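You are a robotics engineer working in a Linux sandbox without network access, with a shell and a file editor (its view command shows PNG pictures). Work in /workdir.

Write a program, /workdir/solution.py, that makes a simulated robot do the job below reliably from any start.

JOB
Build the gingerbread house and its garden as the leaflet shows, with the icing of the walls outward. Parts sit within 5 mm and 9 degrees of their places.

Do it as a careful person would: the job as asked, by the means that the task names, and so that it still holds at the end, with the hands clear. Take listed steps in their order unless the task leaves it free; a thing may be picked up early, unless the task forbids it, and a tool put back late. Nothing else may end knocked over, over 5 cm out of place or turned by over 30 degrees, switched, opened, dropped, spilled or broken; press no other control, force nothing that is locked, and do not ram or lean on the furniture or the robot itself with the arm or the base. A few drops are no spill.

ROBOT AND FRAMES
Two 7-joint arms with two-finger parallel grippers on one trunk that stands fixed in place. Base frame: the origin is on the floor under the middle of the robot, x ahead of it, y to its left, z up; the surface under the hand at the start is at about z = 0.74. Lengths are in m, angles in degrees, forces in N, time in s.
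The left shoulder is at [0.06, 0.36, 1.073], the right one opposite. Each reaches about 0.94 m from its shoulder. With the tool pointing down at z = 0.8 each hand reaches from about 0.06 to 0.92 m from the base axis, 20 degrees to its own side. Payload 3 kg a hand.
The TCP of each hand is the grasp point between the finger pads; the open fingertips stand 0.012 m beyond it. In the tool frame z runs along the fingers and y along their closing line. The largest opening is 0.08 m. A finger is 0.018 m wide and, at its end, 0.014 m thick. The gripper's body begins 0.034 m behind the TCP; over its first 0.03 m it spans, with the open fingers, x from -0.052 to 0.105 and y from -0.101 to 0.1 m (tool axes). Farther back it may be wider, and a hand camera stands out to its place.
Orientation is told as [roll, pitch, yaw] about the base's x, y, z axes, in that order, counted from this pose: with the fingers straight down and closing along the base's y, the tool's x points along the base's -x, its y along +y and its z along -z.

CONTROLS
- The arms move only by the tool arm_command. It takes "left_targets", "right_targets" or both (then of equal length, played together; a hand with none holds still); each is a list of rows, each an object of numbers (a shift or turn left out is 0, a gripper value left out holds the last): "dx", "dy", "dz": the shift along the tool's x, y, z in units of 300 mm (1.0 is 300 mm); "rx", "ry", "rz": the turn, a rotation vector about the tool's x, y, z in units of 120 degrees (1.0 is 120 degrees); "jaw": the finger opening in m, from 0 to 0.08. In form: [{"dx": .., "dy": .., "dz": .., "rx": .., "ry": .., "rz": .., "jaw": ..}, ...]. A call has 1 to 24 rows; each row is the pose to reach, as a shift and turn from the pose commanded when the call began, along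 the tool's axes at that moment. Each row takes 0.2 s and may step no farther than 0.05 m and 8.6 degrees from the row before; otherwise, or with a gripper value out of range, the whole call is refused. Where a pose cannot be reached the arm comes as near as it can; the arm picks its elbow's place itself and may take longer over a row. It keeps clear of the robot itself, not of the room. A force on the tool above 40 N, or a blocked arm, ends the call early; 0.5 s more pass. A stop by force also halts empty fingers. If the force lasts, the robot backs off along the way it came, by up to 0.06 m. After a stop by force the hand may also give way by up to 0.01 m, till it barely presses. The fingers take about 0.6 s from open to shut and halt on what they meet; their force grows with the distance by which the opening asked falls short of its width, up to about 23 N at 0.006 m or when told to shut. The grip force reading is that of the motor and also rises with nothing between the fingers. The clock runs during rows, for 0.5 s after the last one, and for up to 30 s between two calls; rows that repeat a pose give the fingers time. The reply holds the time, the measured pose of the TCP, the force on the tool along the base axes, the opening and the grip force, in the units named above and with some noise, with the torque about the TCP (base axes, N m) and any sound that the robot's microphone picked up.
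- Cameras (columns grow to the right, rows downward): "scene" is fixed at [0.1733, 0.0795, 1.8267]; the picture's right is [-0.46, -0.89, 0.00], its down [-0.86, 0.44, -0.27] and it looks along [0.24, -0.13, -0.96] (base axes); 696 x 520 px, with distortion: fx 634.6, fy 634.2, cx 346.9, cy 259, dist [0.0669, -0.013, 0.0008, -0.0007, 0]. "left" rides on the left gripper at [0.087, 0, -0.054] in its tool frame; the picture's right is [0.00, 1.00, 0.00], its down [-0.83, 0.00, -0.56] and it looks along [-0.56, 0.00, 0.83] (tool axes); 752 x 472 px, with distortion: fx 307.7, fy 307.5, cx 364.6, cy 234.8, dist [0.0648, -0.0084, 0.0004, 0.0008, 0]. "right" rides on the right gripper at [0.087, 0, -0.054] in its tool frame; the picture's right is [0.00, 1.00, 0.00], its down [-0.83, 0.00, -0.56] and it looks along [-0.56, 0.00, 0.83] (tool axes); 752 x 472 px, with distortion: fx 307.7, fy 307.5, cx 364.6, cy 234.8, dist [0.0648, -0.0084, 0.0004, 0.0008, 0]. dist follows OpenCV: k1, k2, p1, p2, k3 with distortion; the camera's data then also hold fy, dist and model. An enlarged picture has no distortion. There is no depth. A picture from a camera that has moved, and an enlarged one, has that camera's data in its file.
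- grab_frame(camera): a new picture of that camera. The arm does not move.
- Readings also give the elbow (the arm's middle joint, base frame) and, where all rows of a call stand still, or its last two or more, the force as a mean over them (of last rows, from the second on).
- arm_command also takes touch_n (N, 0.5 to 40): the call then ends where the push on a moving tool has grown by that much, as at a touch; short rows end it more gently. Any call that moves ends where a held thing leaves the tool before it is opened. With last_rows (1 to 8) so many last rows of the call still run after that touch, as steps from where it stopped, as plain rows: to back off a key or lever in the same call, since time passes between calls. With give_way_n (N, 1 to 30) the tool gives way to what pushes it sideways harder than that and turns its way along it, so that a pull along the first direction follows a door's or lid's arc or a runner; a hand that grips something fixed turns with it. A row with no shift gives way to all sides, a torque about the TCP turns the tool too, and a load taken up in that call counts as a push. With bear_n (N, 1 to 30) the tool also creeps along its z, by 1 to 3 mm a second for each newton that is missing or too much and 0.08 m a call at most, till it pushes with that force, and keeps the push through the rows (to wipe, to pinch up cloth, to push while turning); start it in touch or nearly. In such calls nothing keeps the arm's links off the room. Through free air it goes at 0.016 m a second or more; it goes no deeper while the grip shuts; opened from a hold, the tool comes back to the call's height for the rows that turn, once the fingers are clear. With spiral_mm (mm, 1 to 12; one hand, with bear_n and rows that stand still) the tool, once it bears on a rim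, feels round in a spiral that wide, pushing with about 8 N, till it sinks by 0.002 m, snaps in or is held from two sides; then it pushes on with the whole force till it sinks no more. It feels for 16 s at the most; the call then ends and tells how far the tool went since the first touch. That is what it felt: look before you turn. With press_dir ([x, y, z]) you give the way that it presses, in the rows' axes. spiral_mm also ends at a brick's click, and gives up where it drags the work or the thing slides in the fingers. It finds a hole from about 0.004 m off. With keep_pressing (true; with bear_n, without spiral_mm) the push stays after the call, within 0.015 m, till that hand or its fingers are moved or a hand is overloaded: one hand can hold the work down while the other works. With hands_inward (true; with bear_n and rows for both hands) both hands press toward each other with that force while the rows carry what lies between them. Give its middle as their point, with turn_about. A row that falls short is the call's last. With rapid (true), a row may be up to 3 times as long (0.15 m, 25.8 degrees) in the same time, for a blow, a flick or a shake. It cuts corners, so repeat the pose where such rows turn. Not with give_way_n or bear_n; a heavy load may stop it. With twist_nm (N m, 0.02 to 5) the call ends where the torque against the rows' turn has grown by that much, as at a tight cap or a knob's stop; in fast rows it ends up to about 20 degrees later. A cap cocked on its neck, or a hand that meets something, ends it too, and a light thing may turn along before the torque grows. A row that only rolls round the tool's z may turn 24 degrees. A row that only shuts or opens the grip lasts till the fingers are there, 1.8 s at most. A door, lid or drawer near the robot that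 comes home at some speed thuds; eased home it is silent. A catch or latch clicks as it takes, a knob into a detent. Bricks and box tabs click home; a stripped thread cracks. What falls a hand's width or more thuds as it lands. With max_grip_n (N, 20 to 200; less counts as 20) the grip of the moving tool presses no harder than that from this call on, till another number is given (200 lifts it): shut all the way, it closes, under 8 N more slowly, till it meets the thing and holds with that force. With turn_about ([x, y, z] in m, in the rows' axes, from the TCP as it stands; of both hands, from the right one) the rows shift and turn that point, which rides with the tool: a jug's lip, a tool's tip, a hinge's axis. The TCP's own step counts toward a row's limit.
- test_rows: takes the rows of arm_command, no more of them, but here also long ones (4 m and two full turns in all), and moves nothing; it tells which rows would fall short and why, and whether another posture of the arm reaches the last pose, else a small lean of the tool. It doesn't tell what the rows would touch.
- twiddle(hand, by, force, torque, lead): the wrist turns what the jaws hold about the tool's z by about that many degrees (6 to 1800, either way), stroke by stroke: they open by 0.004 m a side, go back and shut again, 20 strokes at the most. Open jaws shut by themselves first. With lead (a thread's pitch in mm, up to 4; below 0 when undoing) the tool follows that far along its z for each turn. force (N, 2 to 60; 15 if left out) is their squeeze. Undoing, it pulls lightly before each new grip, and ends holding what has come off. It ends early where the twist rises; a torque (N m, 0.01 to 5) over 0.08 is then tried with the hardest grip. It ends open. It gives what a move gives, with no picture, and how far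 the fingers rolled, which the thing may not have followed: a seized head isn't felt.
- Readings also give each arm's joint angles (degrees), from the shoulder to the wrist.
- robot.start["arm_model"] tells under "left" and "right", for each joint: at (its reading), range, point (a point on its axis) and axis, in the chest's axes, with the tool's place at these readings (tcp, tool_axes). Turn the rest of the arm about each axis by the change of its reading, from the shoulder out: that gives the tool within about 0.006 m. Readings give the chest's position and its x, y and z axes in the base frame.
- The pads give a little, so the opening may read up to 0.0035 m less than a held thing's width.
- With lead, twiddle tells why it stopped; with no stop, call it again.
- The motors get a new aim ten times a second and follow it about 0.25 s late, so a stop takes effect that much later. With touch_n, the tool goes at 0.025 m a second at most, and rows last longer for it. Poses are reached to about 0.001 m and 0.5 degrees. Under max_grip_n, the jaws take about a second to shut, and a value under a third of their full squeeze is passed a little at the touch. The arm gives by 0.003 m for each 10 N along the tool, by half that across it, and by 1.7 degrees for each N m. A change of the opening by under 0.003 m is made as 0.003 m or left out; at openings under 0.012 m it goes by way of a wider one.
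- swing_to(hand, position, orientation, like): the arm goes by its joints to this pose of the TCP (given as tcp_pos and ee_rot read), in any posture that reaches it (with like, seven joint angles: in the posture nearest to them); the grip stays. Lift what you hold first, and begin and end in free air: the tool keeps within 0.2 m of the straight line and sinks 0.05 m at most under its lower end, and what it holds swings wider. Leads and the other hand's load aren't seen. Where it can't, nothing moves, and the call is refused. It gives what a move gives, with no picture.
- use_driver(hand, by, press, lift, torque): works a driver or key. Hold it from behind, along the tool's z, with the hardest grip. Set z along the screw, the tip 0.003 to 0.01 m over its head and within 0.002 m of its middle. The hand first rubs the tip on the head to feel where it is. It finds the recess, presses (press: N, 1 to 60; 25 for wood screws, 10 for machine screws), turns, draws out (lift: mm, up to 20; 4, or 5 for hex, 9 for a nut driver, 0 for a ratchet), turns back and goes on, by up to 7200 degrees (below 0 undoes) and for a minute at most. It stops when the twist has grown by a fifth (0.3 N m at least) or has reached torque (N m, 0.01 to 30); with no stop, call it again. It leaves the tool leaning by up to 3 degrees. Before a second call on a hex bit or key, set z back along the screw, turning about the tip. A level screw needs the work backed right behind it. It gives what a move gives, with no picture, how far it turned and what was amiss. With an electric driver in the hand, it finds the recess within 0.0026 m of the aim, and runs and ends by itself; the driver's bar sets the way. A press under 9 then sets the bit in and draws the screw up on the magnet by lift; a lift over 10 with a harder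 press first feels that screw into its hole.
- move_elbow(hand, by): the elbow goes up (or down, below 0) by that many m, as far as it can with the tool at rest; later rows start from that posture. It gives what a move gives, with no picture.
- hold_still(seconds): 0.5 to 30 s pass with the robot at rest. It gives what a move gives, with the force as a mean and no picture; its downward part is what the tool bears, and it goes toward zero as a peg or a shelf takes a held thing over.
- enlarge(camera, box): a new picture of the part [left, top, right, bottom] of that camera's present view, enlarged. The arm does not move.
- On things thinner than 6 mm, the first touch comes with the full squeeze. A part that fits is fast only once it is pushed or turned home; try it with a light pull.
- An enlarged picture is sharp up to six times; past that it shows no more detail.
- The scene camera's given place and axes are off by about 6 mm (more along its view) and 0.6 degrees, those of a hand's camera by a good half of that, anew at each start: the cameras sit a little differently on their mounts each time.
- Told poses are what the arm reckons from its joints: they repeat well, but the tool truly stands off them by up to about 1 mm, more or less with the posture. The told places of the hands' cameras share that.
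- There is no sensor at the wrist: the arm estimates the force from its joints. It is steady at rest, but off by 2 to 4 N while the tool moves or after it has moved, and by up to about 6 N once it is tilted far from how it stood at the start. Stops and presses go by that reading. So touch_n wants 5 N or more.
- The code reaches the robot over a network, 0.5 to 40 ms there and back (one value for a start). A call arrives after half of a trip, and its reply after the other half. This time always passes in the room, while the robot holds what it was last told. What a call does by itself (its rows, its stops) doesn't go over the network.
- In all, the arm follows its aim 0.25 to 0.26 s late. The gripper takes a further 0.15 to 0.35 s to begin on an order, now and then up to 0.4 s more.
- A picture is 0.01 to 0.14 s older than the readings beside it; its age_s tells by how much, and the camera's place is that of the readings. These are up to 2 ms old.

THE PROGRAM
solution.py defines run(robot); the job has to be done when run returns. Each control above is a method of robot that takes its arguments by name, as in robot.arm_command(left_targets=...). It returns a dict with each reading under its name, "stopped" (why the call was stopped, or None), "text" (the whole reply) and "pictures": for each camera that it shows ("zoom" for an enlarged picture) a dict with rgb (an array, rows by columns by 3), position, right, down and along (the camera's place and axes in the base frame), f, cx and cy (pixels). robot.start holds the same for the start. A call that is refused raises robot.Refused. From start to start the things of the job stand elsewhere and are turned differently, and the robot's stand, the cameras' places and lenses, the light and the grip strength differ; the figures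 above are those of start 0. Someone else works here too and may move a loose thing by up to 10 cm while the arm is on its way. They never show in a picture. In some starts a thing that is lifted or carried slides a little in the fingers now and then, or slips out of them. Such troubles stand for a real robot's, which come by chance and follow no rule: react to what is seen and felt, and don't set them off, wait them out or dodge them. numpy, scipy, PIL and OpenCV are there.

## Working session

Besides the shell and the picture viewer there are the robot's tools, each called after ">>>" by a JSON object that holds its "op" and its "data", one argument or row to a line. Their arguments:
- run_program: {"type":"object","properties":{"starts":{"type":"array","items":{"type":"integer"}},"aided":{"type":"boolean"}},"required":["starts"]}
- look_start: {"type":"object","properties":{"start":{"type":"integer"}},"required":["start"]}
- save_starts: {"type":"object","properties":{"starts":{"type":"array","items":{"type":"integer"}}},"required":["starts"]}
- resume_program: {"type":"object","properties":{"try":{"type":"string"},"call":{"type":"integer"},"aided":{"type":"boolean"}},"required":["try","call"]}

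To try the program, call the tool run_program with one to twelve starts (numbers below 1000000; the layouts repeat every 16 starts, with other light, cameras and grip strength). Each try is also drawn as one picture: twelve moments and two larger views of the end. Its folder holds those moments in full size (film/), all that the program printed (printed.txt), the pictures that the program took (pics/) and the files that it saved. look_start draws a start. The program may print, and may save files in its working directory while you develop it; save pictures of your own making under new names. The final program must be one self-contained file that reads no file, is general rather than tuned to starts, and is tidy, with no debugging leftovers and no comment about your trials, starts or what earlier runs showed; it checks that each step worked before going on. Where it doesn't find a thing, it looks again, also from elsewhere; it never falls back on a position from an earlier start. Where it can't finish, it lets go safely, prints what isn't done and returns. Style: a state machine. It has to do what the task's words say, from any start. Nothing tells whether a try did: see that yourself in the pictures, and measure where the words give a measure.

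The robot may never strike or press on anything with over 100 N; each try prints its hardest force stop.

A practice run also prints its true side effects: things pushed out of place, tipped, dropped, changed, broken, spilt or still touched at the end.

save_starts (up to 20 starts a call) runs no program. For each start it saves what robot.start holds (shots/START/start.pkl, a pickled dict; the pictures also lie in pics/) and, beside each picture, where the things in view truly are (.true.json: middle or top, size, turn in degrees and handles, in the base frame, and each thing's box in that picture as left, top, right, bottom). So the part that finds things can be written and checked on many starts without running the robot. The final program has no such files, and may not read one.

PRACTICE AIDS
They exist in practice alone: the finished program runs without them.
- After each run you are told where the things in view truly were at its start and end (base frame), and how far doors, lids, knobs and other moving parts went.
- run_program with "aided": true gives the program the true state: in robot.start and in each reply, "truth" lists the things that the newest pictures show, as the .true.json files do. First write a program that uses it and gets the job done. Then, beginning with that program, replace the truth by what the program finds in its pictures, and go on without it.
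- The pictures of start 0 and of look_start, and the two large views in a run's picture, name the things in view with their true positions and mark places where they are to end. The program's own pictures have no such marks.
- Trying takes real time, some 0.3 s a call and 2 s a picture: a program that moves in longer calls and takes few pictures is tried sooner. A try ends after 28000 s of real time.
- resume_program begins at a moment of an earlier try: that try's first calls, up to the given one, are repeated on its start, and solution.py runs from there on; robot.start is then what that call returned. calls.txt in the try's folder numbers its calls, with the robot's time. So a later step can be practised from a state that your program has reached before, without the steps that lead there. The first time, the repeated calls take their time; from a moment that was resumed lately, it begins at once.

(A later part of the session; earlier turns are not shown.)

>>> {"op": "run_program", "data": {
  "starts": [22,23,24,26,27,28,30,21],
  "aided": true
}}

```text
start 22: the program ran to its end; ended at 49 s after 36 calls; force stops 0; side effects: none; picture: runs/009_start22/film.png
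truly, at the start (base frame, m): iced house base middle [0.584, -0.016, 0.75], turned -91.0 degrees; back gable middle [0.654, 0.319, 0.798], turned -88.0 degrees; front gable middle [0.602, 0.233, 0.798], turned -88.0 degrees; side wall middle [0.544, 0.326, 0.781], turned -88.0 degrees; side wall middle [0.548, 0.22, 0.781], turned -88.0 degrees; lower tree half middle [0.489, 0.324, 0.783], turned -88.0 degrees; gingerbread fence middle [0.434, 0.322, 0.767], turned -88.0 degrees; lower tree half middle [0.493, 0.218, 0.783], turned -88.0 degrees; gingerbread fence middle [0.438, 0.216, 0.767], turned -88.0 degrees; upper tree half middle [0.658, 0.207, 0.782], turned -88.0 degrees; roof panel middle [0.615, -0.272, 0.769], turned -89.0 degrees; candy cane middle [0.477, -0.259, 0.782], turned -89.0 degrees; upper tree half middle [0.599, 0.345, 0.782], turned -88.0 degrees; roof panel middle [0.663, -0.387, 0.769], turned 150.0 degrees; candy cane middle [0.479, -0.395, 0.782], turned -89.0 degrees; sugar stick middle [0.526, -0.325, 0.765], turned -89.0 degrees
truly, at the end (base frame, m): iced house base middle [0.584, -0.016, 0.75], turned -91.0 degrees; back gable middle [0.654, 0.319, 0.798], turned -88.0 degrees; front gable middle [0.602, 0.233, 0.798], turned -88.0 degrees; side wall middle [0.544, 0.326, 0.781], turned -88.0 degrees; side wall middle [0.548, 0.22, 0.781], turned -88.0 degrees; lower tree half middle [0.489, 0.324, 0.783], turned -88.0 degrees; gingerbread fence middle [0.434, 0.322, 0.767], turned -88.0 degrees; lower tree half middle [0.493, 0.218, 0.783], turned -88.0 degrees; gingerbread fence middle [0.438, 0.216, 0.767], turned -88.0 degrees; upper tree half middle [0.658, 0.207, 0.782], turned -88.0 degrees; roof panel middle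 [0.615, -0.272, 0.769], turned -89.0 degrees; candy cane middle [0.477, -0.259, 0.782], turned -89.0 degrees; upper tree half middle [0.599, 0.345, 0.782], turned -88.0 degrees; roof panel middle [0.663, -0.387, 0.769], turned 150.0 degrees; candy cane middle [0.479, -0.395, 0.782], turned -89.0 degrees; sugar stick middle [0.526, -0.325, 0.765], turned -89.0 degrees

start 23: the program ran to its end; ended at 46 s after 36 calls; force stops 0; side effects: none; picture: runs/009_start23/film.png
truly, at the start (base frame, m): iced house base middle [0.471, -0.118, 0.75], turned -89.0 degrees; back gable middle [0.55, 0.206, 0.798], turned -94.0 degrees; front gable middle [0.488, 0.126, 0.798], turned -94.0 degrees; side wall middle [0.441, 0.225, 0.781], turned -94.0 degrees; side wall middle [0.433, 0.119, 0.781], turned -94.0 degrees; lower tree half middle [0.386, 0.229, 0.783], turned -94.0 degrees; gingerbread fence middle [0.331, 0.234, 0.767], turned -94.0 degrees; lower tree half middle [0.378, 0.124, 0.783], turned -94.0 degrees; gingerbread fence middle [0.323, 0.128, 0.767], turned -94.0 degrees; upper tree half middle [0.541, 0.094, 0.782], turned -94.0 degrees; roof panel middle [0.514, -0.376, 0.769], turned -92.0 degrees; candy cane middle [0.376, -0.357, 0.782], turned -92.0 degrees; upper tree half middle [0.497, 0.238, 0.782], turned -94.0 degrees; roof panel middle [0.586, -0.504, 0.768], turned -116.0 degrees; candy cane middle [0.372, -0.493, 0.782], turned -92.0 degrees; sugar stick middle [0.422, -0.425, 0.765], turned -92.0 degrees
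truly, at the end (base frame, m): iced house base middle [0.471, -0.118, 0.75], turned -89.0 degrees; back gable middle [0.55, 0.206, 0.798], turned -94.0 degrees; front gable middle [0.488, 0.126, 0.798], turned -94.0 degrees; side wall middle [0.441, 0.225, 0.781], turned -94.0 degrees; side wall middle [0.433, 0.119, 0.781], turned -94.0 degrees; lower tree half middle [0.386, 0.229, 0.783], turned -94.0 degrees; gingerbread fence middle [0.331, 0.234, 0.767], turned -94.0 degrees; lower tree half middle [0.378, 0.124, 0.783], turned -94.0 degrees; gingerbread fence middle [0.323, 0.128, 0.767], turned -94.0 degrees; upper tree half middle [0.541, 0.094, 0.782], turned -94.0 degrees; roof panel middle [0.514, -0.376, 0.769], turned -92.0 degrees; candy cane middle [0.376, -0.357, 0.782], turned -92.0 degrees; upper tree half middle [0.497, 0.238, 0.782], turned -94.0 degrees; roof panel middle [0.586, -0.504, 0.768], turned -116.0 degrees; candy cane middle [0.372, -0.493, 0.782], turned -92.0 degrees; sugar stick middle [0.422, -0.425, 0.765], turned -92.0 degrees

start 24: the program ran to its end; ended at 48 s after 36 calls; force stops 0; side effects: none; picture: runs/009_start24/film.png
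truly, at the start (base frame, m): iced house base middle [0.577, 0.043, 0.75], turned 18.0 degrees; back gable middle [0.698, 0.363, 0.798], turned -90.0 degrees; front gable middle [0.642, 0.279, 0.798], turned -90.0 degrees; side wall middle [0.588, 0.374, 0.781], turned -90.0 degrees; side wall middle [0.587, 0.268, 0.781], turned -90.0 degrees; lower tree half middle [0.533, 0.375, 0.783], turned -90.0 degrees; gingerbread fence middle [0.478, 0.375, 0.767], turned -90.0 degrees; lower tree half middle [0.532, 0.269, 0.783], turned -90.0 degrees; gingerbread fence middle [0.477, 0.269, 0.767], turned -90.0 degrees; upper tree half middle [0.697, 0.251, 0.782], turned -90.0 degrees; roof panel middle [0.669, -0.216, 0.769], turned -90.0 degrees; candy cane middle [0.531, -0.201, 0.782], turned -90.0 degrees; upper tree half middle [0.643, 0.391, 0.782], turned -90.0 degrees; roof panel middle [0.676, -0.336, 0.769], turned 25.0 degrees; candy cane middle [0.531, -0.337, 0.782], turned -90.0 degrees; sugar stick middle [0.596, -0.131, 0.747], turned -1.0 degrees
truly, at the end (base frame, m): iced house base middle [0.577, 0.043, 0.75], turned 18.0 degrees; back gable middle [0.698, 0.363, 0.798], turned -90.0 degrees; front gable middle [0.642, 0.279, 0.798], turned -90.0 degrees; side wall middle [0.588, 0.374, 0.781], turned -90.0 degrees; side wall middle [0.587, 0.268, 0.781], turned -90.0 degrees; lower tree half middle [0.533, 0.375, 0.783], turned -90.0 degrees; gingerbread fence middle [0.478, 0.375, 0.767], turned -90.0 degrees; lower tree half middle [0.532, 0.269, 0.783], turned -90.0 degrees; gingerbread fence middle [0.477, 0.269, 0.767], turned -90.0 degrees; upper tree half middle [0.697, 0.251, 0.782], turned -90.0 degrees; roof panel middle [0.669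, -0.216, 0.769], turned -90.0 degrees; candy cane middle [0.531, -0.201, 0.782], turned -90.0 degrees; upper tree half middle [0.643, 0.391, 0.782], turned -90.0 degrees; roof panel middle [0.676, -0.336, 0.769], turned 25.0 degrees; candy cane middle [0.531, -0.337, 0.782], turned -90.0 degrees; sugar stick middle [0.596, -0.131, 0.747], turned -1.0 degrees

start 26: the program ran to its end; ended at 44 s after 36 calls; force stops 0; side effects: none; picture: runs/009_start26/film.png
truly, at the start (base frame, m): iced house base middle [0.515, 0.03, 0.75], turned -90.0 degrees; back gable middle [0.605, 0.367, 0.798], turned -90.0 degrees; front gable middle [0.55, 0.283, 0.798], turned -90.0 degrees; side wall middle [0.495, 0.378, 0.781], turned -90.0 degrees; side wall middle [0.495, 0.272, 0.781], turned -90.0 degrees; lower tree half middle [0.44, 0.378, 0.783], turned -90.0 degrees; gingerbread fence middle [0.385, 0.378, 0.767], turned -90.0 degrees; lower tree half middle [0.44, 0.272, 0.783], turned -90.0 degrees; gingerbread fence middle [0.385, 0.272, 0.767], turned -90.0 degrees; upper tree half middle [0.605, 0.255, 0.782], turned -90.0 degrees; roof panel middle [0.567, -0.213, 0.769], turned -90.0 degrees; candy cane middle [0.429, -0.199, 0.782], turned -90.0 degrees; upper tree half middle [0.55, 0.395, 0.782], turned -90.0 degrees; roof panel middle [0.585, -0.322, 0.769], turned -123.0 degrees; candy cane middle [0.429, -0.335, 0.782], turned -90.0 degrees; sugar stick middle [0.477, -0.265, 0.765], turned -90.0 degrees
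truly, at the end (base frame, m): iced house base middle [0.515, 0.03, 0.75], turned -90.0 degrees; back gable middle [0.605, 0.367, 0.798], turned -90.0 degrees; front gable middle [0.55, 0.283, 0.798], turned -90.0 degrees; side wall middle [0.495, 0.378, 0.781], turned -90.0 degrees; side wall middle [0.495, 0.272, 0.781], turned -90.0 degrees; lower tree half middle [0.44, 0.378, 0.783], turned -90.0 degrees; gingerbread fence middle [0.385, 0.378, 0.767], turned -90.0 degrees; lower tree half middle [0.44, 0.272, 0.783], turned -90.0 degrees; gingerbread fence middle [0.385, 0.272, 0.767], turned -90.0 degrees; upper tree half middle [0.605, 0.255, 0.782], turned -90.0 degrees; roof panel middle [0.567, -0.213, 0.769], turned -90.0 degrees; candy cane middle [0.429, -0.199, 0.782], turned -90.0 degrees; upper tree half middle [0.55, 0.395, 0.782], turned -90.0 degrees; roof panel middle [0.585, -0.322, 0.769], turned -123.0 degrees; candy cane middle [0.429, -0.335, 0.782], turned -90.0 degrees; sugar stick middle [0.477, -0.265, 0.765], turned -90.0 degrees

start 27: the program ran to its end; ended at 47 s after 36 calls; force stops 0; side effects: none; picture: runs/009_start27/film.png
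truly, at the start (base frame, m): iced house base middle [0.567, -0.053, 0.75], turned 91.0 degrees; back gable middle [0.655, 0.267, 0.798], turned -90.0 degrees; front gable middle [0.6, 0.183, 0.798], turned -90.0 degrees; side wall middle [0.545, 0.278, 0.781], turned -90.0 degrees; side wall middle [0.545, 0.172, 0.781], turned -90.0 degrees; lower tree half middle [0.49, 0.278, 0.783], turned -90.0 degrees; gingerbread fence middle [0.435, 0.278, 0.767], turned -90.0 degrees; lower tree half middle [0.49, 0.172, 0.783], turned -90.0 degrees; gingerbread fence middle [0.435, 0.172, 0.767], turned -90.0 degrees; upper tree half middle [0.655, 0.155, 0.782], turned -90.0 degrees; roof panel middle [0.625, -0.291, 0.769], turned 144.0 degrees; candy cane middle [0.476, -0.306, 0.782], turned -92.0 degrees; upper tree half middle [0.6, 0.295, 0.782], turned -90.0 degrees; roof panel middle [0.611, -0.428, 0.769], turned -91.0 degrees; candy cane middle [0.473, -0.442, 0.782], turned -91.0 degrees; sugar stick middle [0.522, -0.374, 0.765], turned -91.0 degrees
truly, at the end (base frame, m): iced house base middle [0.567, -0.053, 0.75], turned 91.0 degrees; back gable middle [0.655, 0.267, 0.798], turned -90.0 degrees; front gable middle [0.6, 0.183, 0.798], turned -90.0 degrees; side wall middle [0.545, 0.278, 0.781], turned -90.0 degrees; side wall middle [0.545, 0.172, 0.781], turned -90.0 degrees; lower tree half middle [0.49, 0.278, 0.783], turned -90.0 degrees; gingerbread fence middle [0.435, 0.278, 0.767], turned -90.0 degrees; lower tree half middle [0.49, 0.172, 0.783], turned -90.0 degrees; gingerbread fence middle [0.435, 0.172, 0.767], turned -90.0 degrees; upper tree half middle [0.655, 0.155, 0.782], turned -90.0 degrees; roof panel middle [0.625, -0.291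, 0.769], turned 144.0 degrees; candy cane middle [0.476, -0.306, 0.782], turned -92.0 degrees; upper tree half middle [0.6, 0.295, 0.782], turned -90.0 degrees; roof panel middle [0.611, -0.428, 0.769], turned -91.0 degrees; candy cane middle [0.473, -0.442, 0.782], turned -91.0 degrees; sugar stick middle [0.522, -0.374, 0.765], turned -91.0 degrees

start 28: the program ran to its end; ended at 48 s after 35 calls; force stops 0; side effects: none; picture: runs/009_start28/film.png
truly, at the start (base frame, m): iced house base middle [0.615, -0.011, 0.75], turned -86.0 degrees; back gable middle [0.687, 0.32, 0.798], turned -91.0 degrees; front gable middle [0.631, 0.237, 0.798], turned -91.0 degrees; side wall middle [0.577, 0.332, 0.781], turned -91.0 degrees; side wall middle [0.576, 0.226, 0.781], turned -91.0 degrees; lower tree half middle [0.522, 0.333, 0.783], turned -91.0 degrees; gingerbread fence middle [0.467, 0.333, 0.767], turned -91.0 degrees; lower tree half middle [0.521, 0.227, 0.783], turned -91.0 degrees; gingerbread fence middle [0.466, 0.227, 0.767], turned -91.0 degrees; upper tree half middle [0.686, 0.208, 0.782], turned -91.0 degrees; roof panel middle [0.648, -0.351, 0.769], turned 4.0 degrees; candy cane middle [0.529, -0.249, 0.782], turned -90.0 degrees; upper tree half middle [0.632, 0.349, 0.782], turned -91.0 degrees; roof panel middle [0.747, -0.379, 0.767], turned 5.0 degrees; candy cane middle [0.529, -0.385, 0.782], turned -90.0 degrees; sugar stick middle [0.577, -0.315, 0.765], turned -90.0 degrees
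truly, at the end (base frame, m): iced house base middle [0.615, -0.011, 0.75], turned -86.0 degrees; back gable middle [0.687, 0.32, 0.798], turned -91.0 degrees; front gable middle [0.631, 0.237, 0.798], turned -91.0 degrees; side wall middle [0.577, 0.332, 0.781], turned -91.0 degrees; side wall middle [0.576, 0.226, 0.781], turned -91.0 degrees; lower tree half middle [0.522, 0.333, 0.783], turned -91.0 degrees; gingerbread fence middle [0.467, 0.333, 0.767], turned -91.0 degrees; lower tree half middle [0.521, 0.227, 0.783], turned -91.0 degrees; gingerbread fence middle [0.466, 0.227, 0.767], turned -91.0 degrees; upper tree half middle [0.686, 0.208, 0.782], turned -91.0 degrees; roof panel middle [0.648, -0.351, 0.769], turned 4.0 degrees; candy cane middle [0.529, -0.249, 0.782], turned -90.0 degrees; upper tree half middle [0.632, 0.349, 0.782], turned -91.0 degrees; roof panel middle [0.747, -0.379, 0.767], turned 5.0 degrees; candy cane middle [0.529, -0.385, 0.782], turned -90.0 degrees; sugar stick middle [0.577, -0.315, 0.765], turned -90.0 degrees
REF cal 0 34 it found no way there; nothing moved

start 30: the program ran to its end; ended at 49 s after 36 calls; force stops 0; side effects: none; picture: runs/009_start30/film.png
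truly, at the start (base frame, m): iced house base middle [0.478, -0.105, 0.75], turned -88.0 degrees; back gable middle [0.555, 0.217, 0.798], turned -90.0 degrees; front gable middle [0.5, 0.133, 0.798], turned -90.0 degrees; side wall middle [0.445, 0.228, 0.781], turned -90.0 degrees; side wall middle [0.445, 0.122, 0.781], turned -90.0 degrees; lower tree half middle [0.39, 0.228, 0.783], turned -90.0 degrees; gingerbread fence middle [0.335, 0.228, 0.767], turned -90.0 degrees; lower tree half middle [0.39, 0.122, 0.783], turned -90.0 degrees; gingerbread fence middle [0.335, 0.122, 0.767], turned -90.0 degrees; upper tree half middle [0.555, 0.105, 0.782], turned -90.0 degrees; roof panel middle [0.491, -0.369, 0.769], turned -89.0 degrees; candy cane middle [0.353, -0.357, 0.782], turned -89.0 degrees; upper tree half middle [0.5, 0.245, 0.782], turned -90.0 degrees; roof panel middle [0.577, -0.481, 0.767], turned -97.0 degrees; candy cane middle [0.355, -0.493, 0.782], turned -89.0 degrees; sugar stick middle [0.402, -0.423, 0.765], turned -89.0 degrees
truly, at the end (base frame, m): iced house base middle [0.478, -0.105, 0.75], turned -88.0 degrees; back gable middle [0.555, 0.217, 0.798], turned -90.0 degrees; front gable middle [0.5, 0.133, 0.798], turned -90.0 degrees; side wall middle [0.445, 0.228, 0.781], turned -90.0 degrees; side wall middle [0.445, 0.122, 0.781], turned -90.0 degrees; lower tree half middle [0.39, 0.228, 0.783], turned -90.0 degrees; gingerbread fence middle [0.335, 0.228, 0.767], turned -90.0 degrees; lower tree half middle [0.39, 0.122, 0.783], turned -90.0 degrees; gingerbread fence middle [0.335, 0.122, 0.767], turned -90.0 degrees; upper tree half middle [0.555, 0.105, 0.782], turned -90.0 degrees; roof panel middle [0.491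, -0.369, 0.769], turned -89.0 degrees; candy cane middle [0.353, -0.357, 0.782], turned -89.0 degrees; upper tree half middle [0.5, 0.245, 0.782], turned -90.0 degrees; roof panel middle [0.577, -0.481, 0.767], turned -97.0 degrees; candy cane middle [0.355, -0.493, 0.782], turned -89.0 degrees; sugar stick middle [0.402, -0.423, 0.765], turned -89.0 degrees

start 21: the program ran to its end; ended at 47 s after 36 calls; force stops 0; side effects: none; picture: runs/009_start21/film.png
truly, at the start (base frame, m): iced house base middle [0.42, 0.025, 0.75], turned 178.0 degrees; back gable middle [0.552, 0.348, 0.798], turned -97.0 degrees; front gable middle [0.487, 0.272, 0.798], turned -97.0 degrees; side wall middle [0.445, 0.373, 0.781], turned -97.0 degrees; side wall middle [0.431, 0.268, 0.781], turned -97.0 degrees; lower tree half middle [0.39, 0.38, 0.783], turned -97.0 degrees; gingerbread fence middle [0.336, 0.388, 0.767], turned -97.0 degrees; lower tree half middle [0.376, 0.275, 0.783], turned -97.0 degrees; gingerbread fence middle [0.322, 0.282, 0.767], turned -97.0 degrees; upper tree half middle [0.538, 0.237, 0.782], turned -97.0 degrees; roof panel middle [0.535, -0.164, 0.769], turned -85.0 degrees; candy cane middle [0.379, -0.199, 0.782], turned -90.0 degrees; upper tree half middle [0.501, 0.383, 0.782], turned -97.0 degrees; roof panel middle [0.54, -0.317, 0.769], turned 28.0 degrees; candy cane middle [0.379, -0.335, 0.782], turned -90.0 degrees; sugar stick middle [0.316, -0.112, 0.747], turned -31.0 degrees
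truly, at the end (base frame, m): iced house base middle [0.42, 0.025, 0.75], turned 178.0 degrees; back gable middle [0.552, 0.348, 0.798], turned -97.0 degrees; front gable middle [0.487, 0.272, 0.798], turned -97.0 degrees; side wall middle [0.445, 0.373, 0.781], turned -97.0 degrees; side wall middle [0.431, 0.268, 0.781], turned -97.0 degrees; lower tree half middle [0.39, 0.38, 0.783], turned -97.0 degrees; gingerbread fence middle [0.336, 0.388, 0.767], turned -97.0 degrees; lower tree half middle [0.376, 0.275, 0.783], turned -97.0 degrees; gingerbread fence middle [0.322, 0.282, 0.767], turned -97.0 degrees; upper tree half middle [0.538, 0.237, 0.782], turned -97.0 degrees; roof panel middle [0.535, -0.164, 0.769], turned -85.0 degrees; candy cane middle [0.379, -0.199, 0.782], turned -90.0 degrees; upper tree half middle [0.501, 0.383, 0.782], turned -97.0 degrees; roof panel middle [0.54, -0.317, 0.769], turned 28.0 degrees; candy cane middle [0.379, -0.335, 0.782], turned -90.0 degrees; sugar stick middle [0.316, -0.112, 0.747], turned -31.0 degrees
```

```bash
cd /workdir; ls -la . dev runs; cat dev/u.py; cat dev/lib0.py
```

```text
.:
total 40
drwxr-xr-x  7 agent agent 4096 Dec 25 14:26 .
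drwxr-xr-x 22 root  root  4096 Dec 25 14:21 ..
drwxr-xr-x  2 agent agent 4096 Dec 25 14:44 dev
drwxr-xr-x  2 agent agent 4096 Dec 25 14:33 pics
drwxr-xr-x 24 agent agent 4096 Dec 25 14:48 runs
drwxr-xr-x 18 agent agent 4096 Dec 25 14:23 shots
-rw-r--r--  1 agent agent 3228 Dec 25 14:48 solution.py
drwxr-xr-x  3 agent agent 4096 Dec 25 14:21 start0
-rw-r--r--  1 agent agent  574 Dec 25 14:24 tr.py

dev:
total 72
drwxr-xr-x 2 agent agent  4096 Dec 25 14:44 .
drwxr-xr-x 7 agent agent  4096 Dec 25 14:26 ..
-rw-r--r-- 1 agent agent  1955 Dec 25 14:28 ba0.py
-rw-r--r-- 1 agent agent  3329 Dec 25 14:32 ba1.py
-rw-r--r-- 1 agent agent   256 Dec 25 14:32 cal4.npy
-rw-r--r-- 1 agent agent   176 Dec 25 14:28 corr4r.npy
-rw-r--r-- 1 agent agent 13212 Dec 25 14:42 k1.pkl
-rw-r--r-- 1 agent agent  1579 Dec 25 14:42 k1.py
-rw-r--r-- 1 agent agent  1208 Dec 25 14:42 k2.py
-rw-r--r-- 1 agent agent  1809 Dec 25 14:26 lib0.py
-rw-r--r-- 1 agent agent   909 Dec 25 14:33 m1.py
-rw-r--r-- 1 agent agent   405 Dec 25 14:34 m2.py
-rw-r--r-- 1 agent agent  2073 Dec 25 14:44 m3.py
-rw-r--r-- 1 agent agent   547 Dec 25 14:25 mont.py
-rw-r--r-- 1 agent agent  2238 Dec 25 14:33 u.py

runs:
total 96
drwxr-xr-x 24 agent agent 4096 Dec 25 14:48 .
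drwxr-xr-x  7 agent agent 4096 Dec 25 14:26 ..
drwxr-xr-x  3 agent agent 4096 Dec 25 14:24 002_start7
drwxr-xr-x  4 agent agent 4096 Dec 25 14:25 003_start4
drwxr-xr-x  4 agent agent 4096 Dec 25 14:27 004_start4
drwxr-xr-x  4 agent agent 4096 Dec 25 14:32 005_start4
drwxr-xr-x  4 agent agent 4096 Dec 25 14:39 006_start0
drwxr-xr-x  4 agent agent 4096 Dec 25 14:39 006_start1
drwxr-xr-x  4 agent agent 4096 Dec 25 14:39 006_start2
drwxr-xr-x  4 agent agent 4096 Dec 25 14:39 006_start3
drwxr-xr-x  4 agent agent 4096 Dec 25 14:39 006_start4
drwxr-xr-x  4 agent agent 4096 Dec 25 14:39 006_start5
drwxr-xr-x  4 agent agent 4096 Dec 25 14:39 006_start6
drwxr-xr-x  4 agent agent 4096 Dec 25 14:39 006_start9
drwxr-xr-x  4 agent agent 4096 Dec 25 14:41 007_start4
drwxr-xr-x  4 agent agent 4096 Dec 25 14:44 008_start4
drwxr-xr-x  4 agent agent 4096 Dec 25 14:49 009_start21
drwxr-xr-x  4 agent agent 4096 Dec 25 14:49 009_start22
drwxr-xr-x  4 agent agent 4096 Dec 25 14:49 009_start23
drwxr-xr-x  4 agent agent 4096 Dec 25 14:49 009_start24
drwxr-xr-x  4 agent agent 4096 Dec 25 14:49 009_start26
drwxr-xr-x  4 agent agent 4096 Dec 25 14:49 009_start27
drwxr-xr-x  4 agent agent 4096 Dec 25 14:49 009_start28
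drwxr-xr-x  4 agent agent 4096 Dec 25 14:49 009_start30
import numpy as np, cv2, pickle
from scipy.spatial.transform import Rotation as Rot
R0=np.diag([-1.,1,-1])
def rpy(r,p,y): return Rot.from_euler('xyz',[r,p,y],degrees=True).as_matrix()@R0
def load(f):
    d=pickle.load(open(f,'rb')); return d['p'],d['rep']
class Cam:
    def __init__(s,p,corr=np.zeros(6)):
        R=np.array([p['right'],p['down'],p['along']],float).T
        U,_,V=np.linalg.svd(R); R=U@V
        s.c=np.array(p['position'])+R@corr[:3]; s.R=R@Rot.from_rotvec(corr[3:6]).as_matrix()
        s.K=np.array([[p['f'],0,p['cx']],[0,p.get('fy',p['f']),p['cy']],[0,0,1]]); s.d=np.array(p.get('dist',np.zeros(5)),float)
        s.rgb=p['rgb']
    def proj(s,P):
        P=np.asarray(P,float); q=(P.reshape(-1,3)-s.c)@s.R
        x=q[:,0]/q[:,2];y=q[:,1]/q[:,2];r=x*x+y*y;k1,k2,p1,p2,k3=s.d
        g=1+k1*r+k2*r*r
        return np.c_[(x*g+2*p1*x*y+p2*(r+2*x*x))*s.K[0,0]+s.K[0,2],(y*g+p1*(r+2*y*y)+2*p2*x*y)*s.K[1,1]+s.K[1,2]].reshape(P.shape[:-1]+(2,))
    def ray(s,uv):
        n=cv2.undistortPoints(np.asarray(uv,float).reshape(-1,1,2),s.K,s.d).reshape(-1,2)
        return np.c_[n,np.ones(len(n))]@s.R.T
    def plane(s,uv,z):
        d=s.ray(uv); return s.c+d*((z-s.c[2])/d[:,2])[:,None]
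    def rect(s,o,ax,ay,xr,yr,res,grid=0.01):
        xs=np.arange(xr[0],xr[1],res);ys=np.arange(yr[1],yr[0],-res)
        X,Y=np.meshgrid(xs,ys)
        uv=s.proj(np.array(o)+X[...,None]*np.array(ax)+Y[...,None]*np.array(ay)).astype(np.float32)
        im=cv2.remap(s.rgb,uv[...,0],uv[...,1],cv2.INTER_CUBIC)[...,::-1].copy()
        if grid:
            ov=im.copy()
            for g in np.arange(np.ceil(xr[0]/grid)*grid,xr[1],grid):
                i=int(round((g-xr[0])/res)); cv2.line(ov,(i,0),(i,len(ys)),(255,255,0),1); cv2.putText(im,'%d'%round(g*1000),(i+2,12),0,0.4,(0,255,255))
            for g in np.arange(np.ceil(yr[0]/grid)*grid,yr[1],grid):
                i=int(round((yr[1]-g)/res)); cv2.line(ov,(0,i),(len(xs),i),(255,255,0),1); cv2.putText(im,'%d'%round(g*1000),(2,i-2),0,0.4,(0,255,255))
            im=cv2.addWeighted(im,0.7,ov,0.3,0)
        return im
MR=np.array([[0,1,0],[-0.8272,0,-0.5619],[-0.5619,0,0.8272]]).T
MP=np.array([0.0873,0,-0.0537])
def tool_of(p):
    c=Cam(p); R=c.R@MR.T; return c.c-R@MP,R
import numpy as np, cv2, pickle, time
from scipy.spatial.transform import Rotation as Rot
R0=np.diag([-1.,1,-1])
def rpy(r,p,y): return Rot.from_euler('xyz',[r,p,y],degrees=True).as_matrix()@R0
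class B:
    def __init__(s,robot):
        s.r=robot; s.last=robot.start; s.n=0
    def pose(s,h):
        return np.array(s.last[h+'_tcp_pos']), rpy(*s.last[h+'_ee_rot'])
    def rows(s,h,p,R,jaw=None,step=0.045,ang=8.0):
        p0,Rr=s.pose(h)
        d=Rr.T@(np.array(p)-p0); rv=Rot.from_matrix(Rr.T@R).as_rotvec(degrees=True)
        n=max(1,int(np.ceil(max(np.linalg.norm(d)/step,np.linalg.norm(rv)/ang))))
        out=[]
        for i in range(1,n+1):
            a=d*i/n/0.3; b=rv*i/n/120
            r=dict(dx=a[0],dy=a[1],dz=a[2],rx=b[0],ry=b[1],rz=b[2])
            if jaw is not None: r['jaw']=jaw
            out.append({k:float(v) for k,v in r.items()})
        return out
    def move(s,h,p,R,jaw=None,step=0.045,**kw):
        while True:
            rows=s.rows(h,p,R,jaw,step)
            s.last=s.r.arm_command(**{h+'_targets':rows[:24]},**kw)
            if s.last['stopped']: print('STOP',s.last['stopped'])
            if len(rows)<=24 or s.last['stopped']: break
        return s.last
    def save(s,name,rep,cam):
        p=rep['pictures'][cam]
        cv2.imwrite(name+'.png',p['rgb'][...,::-1])
        pickle.dump(dict(p=p,rep={k:v for k,v in rep.items() if k!='pictures'}),open(name+'.pkl','wb'))
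    def shot(s,name,cam):
        rep=s.r.grab_frame(camera=cam); s.save(name,rep,cam); return rep
    def zoom(s,name,cam,box):
        rep=s.r.enlarge(camera=cam,box=box); s.save(name,rep,'zoom'); return rep
CAMP=np.array([0.087,0,-0.054])
def look(target,dist,yaw,pitch):
    R=rpy(0,pitch,yaw)
    al=R@np.array([-0.5619,0,0.8272])
    c=np.array(target)-al*dist
    return c-R@CAMP,R
```

```bash
cd /workdir; cat dev/ba1.py; cat solution.py; cat dev/mont.py; cat tr.py
```

```text
from u import *
from scipy.optimize import least_squares
D='../runs/005_start4/'
def R2(a): return np.array([[np.cos(a),-np.sin(a)],[np.sin(a),np.cos(a)]])
H=[(0,-16,60,9),(0,76,60,9),(42,30,9,48),(-42,30,9,48),(108,44,29,9),(-108,44,29,9),(98,-89,45,9),(-98,-89,45,9),(21,-51,19,0),(-21,-51,19,0),(21,-89,19,0),(-21,-89,19,0),(62,-51,10,0),(-62,-51,10,0),(-116,-38,5.5,0)]
H=np.array(H)/1000
def edges(c,o,a,z):
    out=[]
    g=c.rgb[...,2].astype(np.float32)
    for j,(x,y,w,h) in enumerate(H):
        if h: 
            P=[];N=[]
            for t in np.linspace(-.4,.4,7):
                for s in(-1,1): P+=[(t*w,s*h/2)];N+=[(0,s)]
            for t in np.linspace(-.3,.3,4):
                for s in(-1,1): P+=[(s*w/2,t*h)];N+=[(s,0)]
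            P=np.array(P);N=np.array(N,float)
        else:
            t=np.arange(16)*np.pi/8;N=np.c_[np.cos(t),np.sin(t)];P=N*w/2
        for p,n in zip(P,N):
            ts=np.linspace(-.003,.003,61)
            W=np.c_[o+(np.array([x,y])+p+ts[:,None]*n)@R2(a).T,np.full(61,z)]
            nw=R2(a)@n; v=c.c-W[30]
            if (v[:2]@nw)/v[2]>0.7: continue
            uv=c.proj(W).astype(np.float32)
            if uv.min()<2 or uv[:,0].max()>750 or uv[:,1].max()>470: continue
            v=cv2.remap(g,uv[None,:,0],uv[None,:,1],cv2.INTER_LINEAR)[0]
            if v[:8].mean()>0.4*v[-8:].mean(): continue
            k=np.argmax(np.diff(v)); hi=v[min(60,k+12)]; lo=v[max(0,k-12)]
            seg=np.clip((v[max(0,k-12):k+13]-lo)/(hi-lo+1e-6),0,1); kk=max(0,k-12)+(1-seg).sum()-0.5
            out.append((j,p,n,c.proj(W[0]+(W[-1]-W[0])*kk/60)))
    return out
P=[load(D+f'{s}base{k}.pkl')[0] for s in 'LR' for k in range(7)]
x=np.r_[np.zeros(6),np.load('corr4r.npy'),0.487,0.037,np.radians(-94.6),0.7585,np.zeros(15*2+15*2)]
x[:6]=[0,0,0,0,0,0]
def res(x,E,free):
    r=[]
    for i,e in enumerate(E):
        if not e: continue
        c=Cam(P[i],x[:6] if i<7 else x[6:12])
        j=np.array([q[0] for q in e]);p=np.array([q[1] for q in e]);n=np.array([q[2] for q in e]);uv=np.array([q[3] for q in e])
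        q=(c.plane(uv,x[15])[:,:2]-x[12:14])@R2(x[14])
        d=x[16:46].reshape(-1,2)[j]; sz=x[46:].reshape(-1,2)[j]
        ex=np.where(H[j,3]>0,(np.abs(n)*sz).sum(1),sz[:,0])
        r.append((((q-H[j,:2]-d-p)*n).sum(1)-ex/2)*1000)
    return np.r_[np.concatenate(r),x[16:]*1000*(0.2 if free else 50)]
from itertools import product
for side in (0,1):
    best=None
    for dx,dy,dz in product((-.003,0,.003),(-.003,0,.003),(-.005,0,.005)):
        cc=np.array([dx,dy,dz,0,0,0]) if side==0 else x[6:12]
        n=sum(len(edges(Cam(P[i+7*side],cc),x[12:14],x[14],x[15])) for i in (0,4))
        if best is None or n>best[0]: best=(n,cc)
        if side: break
    x[6*side:6*side+6]=best[1]
for it in range(4):
    E=[edges(Cam(P[i],x[:6] if i<7 else x[6:12]),x[12:14],x[14],x[15]) for i in range(14)]
    s=least_squares(res,x,args=(E,it>1),loss='soft_l1',f_scale=0.3,x_scale=0.001,max_nfev=15); x=s.x
    print(it,[len(e) for e in E],np.sqrt(np.mean(s.fun**2)).round(3))
    print((x[:3]*1000).round(2),np.degrees(x[3:6]).round(2),(x[6:9]*1000).round(2),np.degrees(x[9:12]).round(2),x[12:14].round(4),np.degrees(x[14]).round(2),x[15].round(5))
print(np.c_[(H[:,:2]+x[16:46].reshape(-1,2))*1000,(H[:,2:]+x[46:].reshape(-1,2))*1000].round(1))
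np.save('cal4.npy',x[:16])
import numpy as np, cv2, pickle, time
from scipy.spatial.transform import Rotation as Rot
R0=np.diag([-1.,1,-1])
def rpy(r,p,y): return Rot.from_euler('xyz',[r,p,y],degrees=True).as_matrix()@R0
class B:
    def __init__(s,robot):
        s.r=robot; s.last=robot.start; s.n=0
    def pose(s,h):
        return np.array(s.last[h+'_tcp_pos']), rpy(*s.last[h+'_ee_rot'])
    def rows(s,h,p,R,jaw=None,step=0.045,ang=8.0):
        p0,Rr=s.pose(h)
        d=Rr.T@(np.array(p)-p0); rv=Rot.from_matrix(Rr.T@R).as_rotvec(degrees=True)
        n=max(1,int(np.ceil(max(np.linalg.norm(d)/step,np.linalg.norm(rv)/ang))))
        out=[]
        for i in range(1,n+1):
            a=d*i/n/0.3; b=rv*i/n/120
            r=dict(dx=a[0],dy=a[1],dz=a[2],rx=b[0],ry=b[1],rz=b[2])
            if jaw is not None: r['jaw']=jaw
            out.append({k:float(v) for k,v in r.items()})
        return out
    def move(s,h,p,R,jaw=None,step=0.045,**kw):
        while True:
            rows=s.rows(h,p,R,jaw,step)
            s.last=s.r.arm_command(**{h+'_targets':rows[:24]},**kw)
            if s.last['stopped']: print('STOP',s.last['stopped'])
            if len(rows)<=24 or s.last['stopped']: break
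        return s.last
    def save(s,name,rep,cam):
        p=rep['pictures'][cam]
        cv2.imwrite(name+'.png',p['rgb'][...,::-1])
        pickle.dump(dict(p=p,rep={k:v for k,v in rep.items() if k!='pictures'}),open(name+'.pkl','wb'))
    def shot(s,name,cam):
        rep=s.r.grab_frame(camera=cam); s.save(name,rep,cam); return rep
    def zoom(s,name,cam,box):
        rep=s.r.enlarge(camera=cam,box=box); s.save(name,rep,'zoom'); return rep
CAMP=np.array([0.087,0,-0.054])
def look(target,dist,yaw,pitch):
    R=rpy(0,pitch,yaw)
    al=R@np.array([-0.5619,0,0.8272])
    c=np.array(target)-al*dist
    return c-R@CAMP,R
def run(robot):
    b=B(robot); log=[]
    T={t['name']:t for t in robot.start['truth']}
    def go(h,p,pitch,yaw):
        b.last=robot.swing_to(hand=h,position=[float(v) for v in p],orientation=[0,float(pitch),float(yaw)])
    def shot(h,tag,box=None):
        r=robot.enlarge(camera=h,box=box) if box else robot.grab_frame(camera=h)
        log.append(dict(tag=tag,h=h,p=r['pictures']['zoom' if box else h],rep={k:v for k,v in b.last.items() if k!='pictures'},truth=r['truth']))
    def peek(h,tag,t,d,yaw,pitch,box=None):
        p,R=look(t,d,yaw,pitch)
        try: go(h,p,pitch,yaw); shot(h,tag,box)
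        except robot.Refused as e: print('REF',tag,yaw,pitch,str(e)[:100])
    go('left',[0.48,0.25,1.12],20,0); go('right',[0.48,-0.22,1.12],20,0)
    shot('left','over'); shot('right','over')
    bc=np.array([t for t in log[-1]['truth'] if 'base' in t['name']][0]['centre'])+[0,0,0.01]
    go('right',[0.35,-0.55,1.1],0,0)
    for h,s in (('left',-1),('right',1)):
        for yaw,pitch,d in [(0,34,0.27),(-45,-5,0.27),(45,-10,0.27),(135,0,0.27),(90,30,0.27)]:
            peek(h,'cal',bc,d,s*yaw,pitch)
        if h=='left':
            peek(h,'rack',bc+[0,0.3,0],0.33,0,15); peek(h,'rack',bc+[0,0.3,0],0.3,-90,10)
            go('left',[0.35,0.55,1.1],0,0)
    for yaw,pitch in [(0,30),(90,5),(-70,5)]:
        peek('right','board',bc+[-0.02,-0.27,0],0.32,yaw,pitch)
    pickle.dump(log,open('log.pkl','wb'))
import sys
from PIL import Image, ImageDraw
out=sys.argv[1]; cols=int(sys.argv[2]); sc=float(sys.argv[3]); fs=sys.argv[4:]
ims=[Image.open(f).convert('RGB') for f in fs]
w=int(max(i.width for i in ims)*sc);h=int(max(i.height for i in ims)*sc)
rows=(len(ims)+cols-1)//cols
M=Image.new('RGB',(w*cols,h*rows))
for k,im in enumerate(ims):
    im=im.resize((int(im.width*sc),int(im.height*sc)),Image.LANCZOS)
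    ImageDraw.Draw(im).text((3,3),'/'.join(fs[k].split('/')[-2:])[-40:],fill=(0,255,255))
    M.paste(im,((k%cols)*w,(k//cols)*h))
M.save(out)
import json,glob,sys
for s in range(16):
    seen={}
    for f in glob.glob(f'shots/{s}/pics/*.true.json'):
        d=json.load(open(f))
        for t in d['things']:
            seen[(t['name'],tuple(t['centre']))]=t
    print('---',s)
    for k in sorted(seen):
        t=seen[k]
        if any(w in t['name'] for w in ['wall','fence','tree','gable']) and t['name']!='back gable': continue
        print('  ',t['name'],t['centre'],t['size'],t['yaw'],t['tilt'],t['foot_top_z'],{a:b for a,b in t.items() if a not in('name','centre','size','yaw','tilt','foot_top_z','box')})
```

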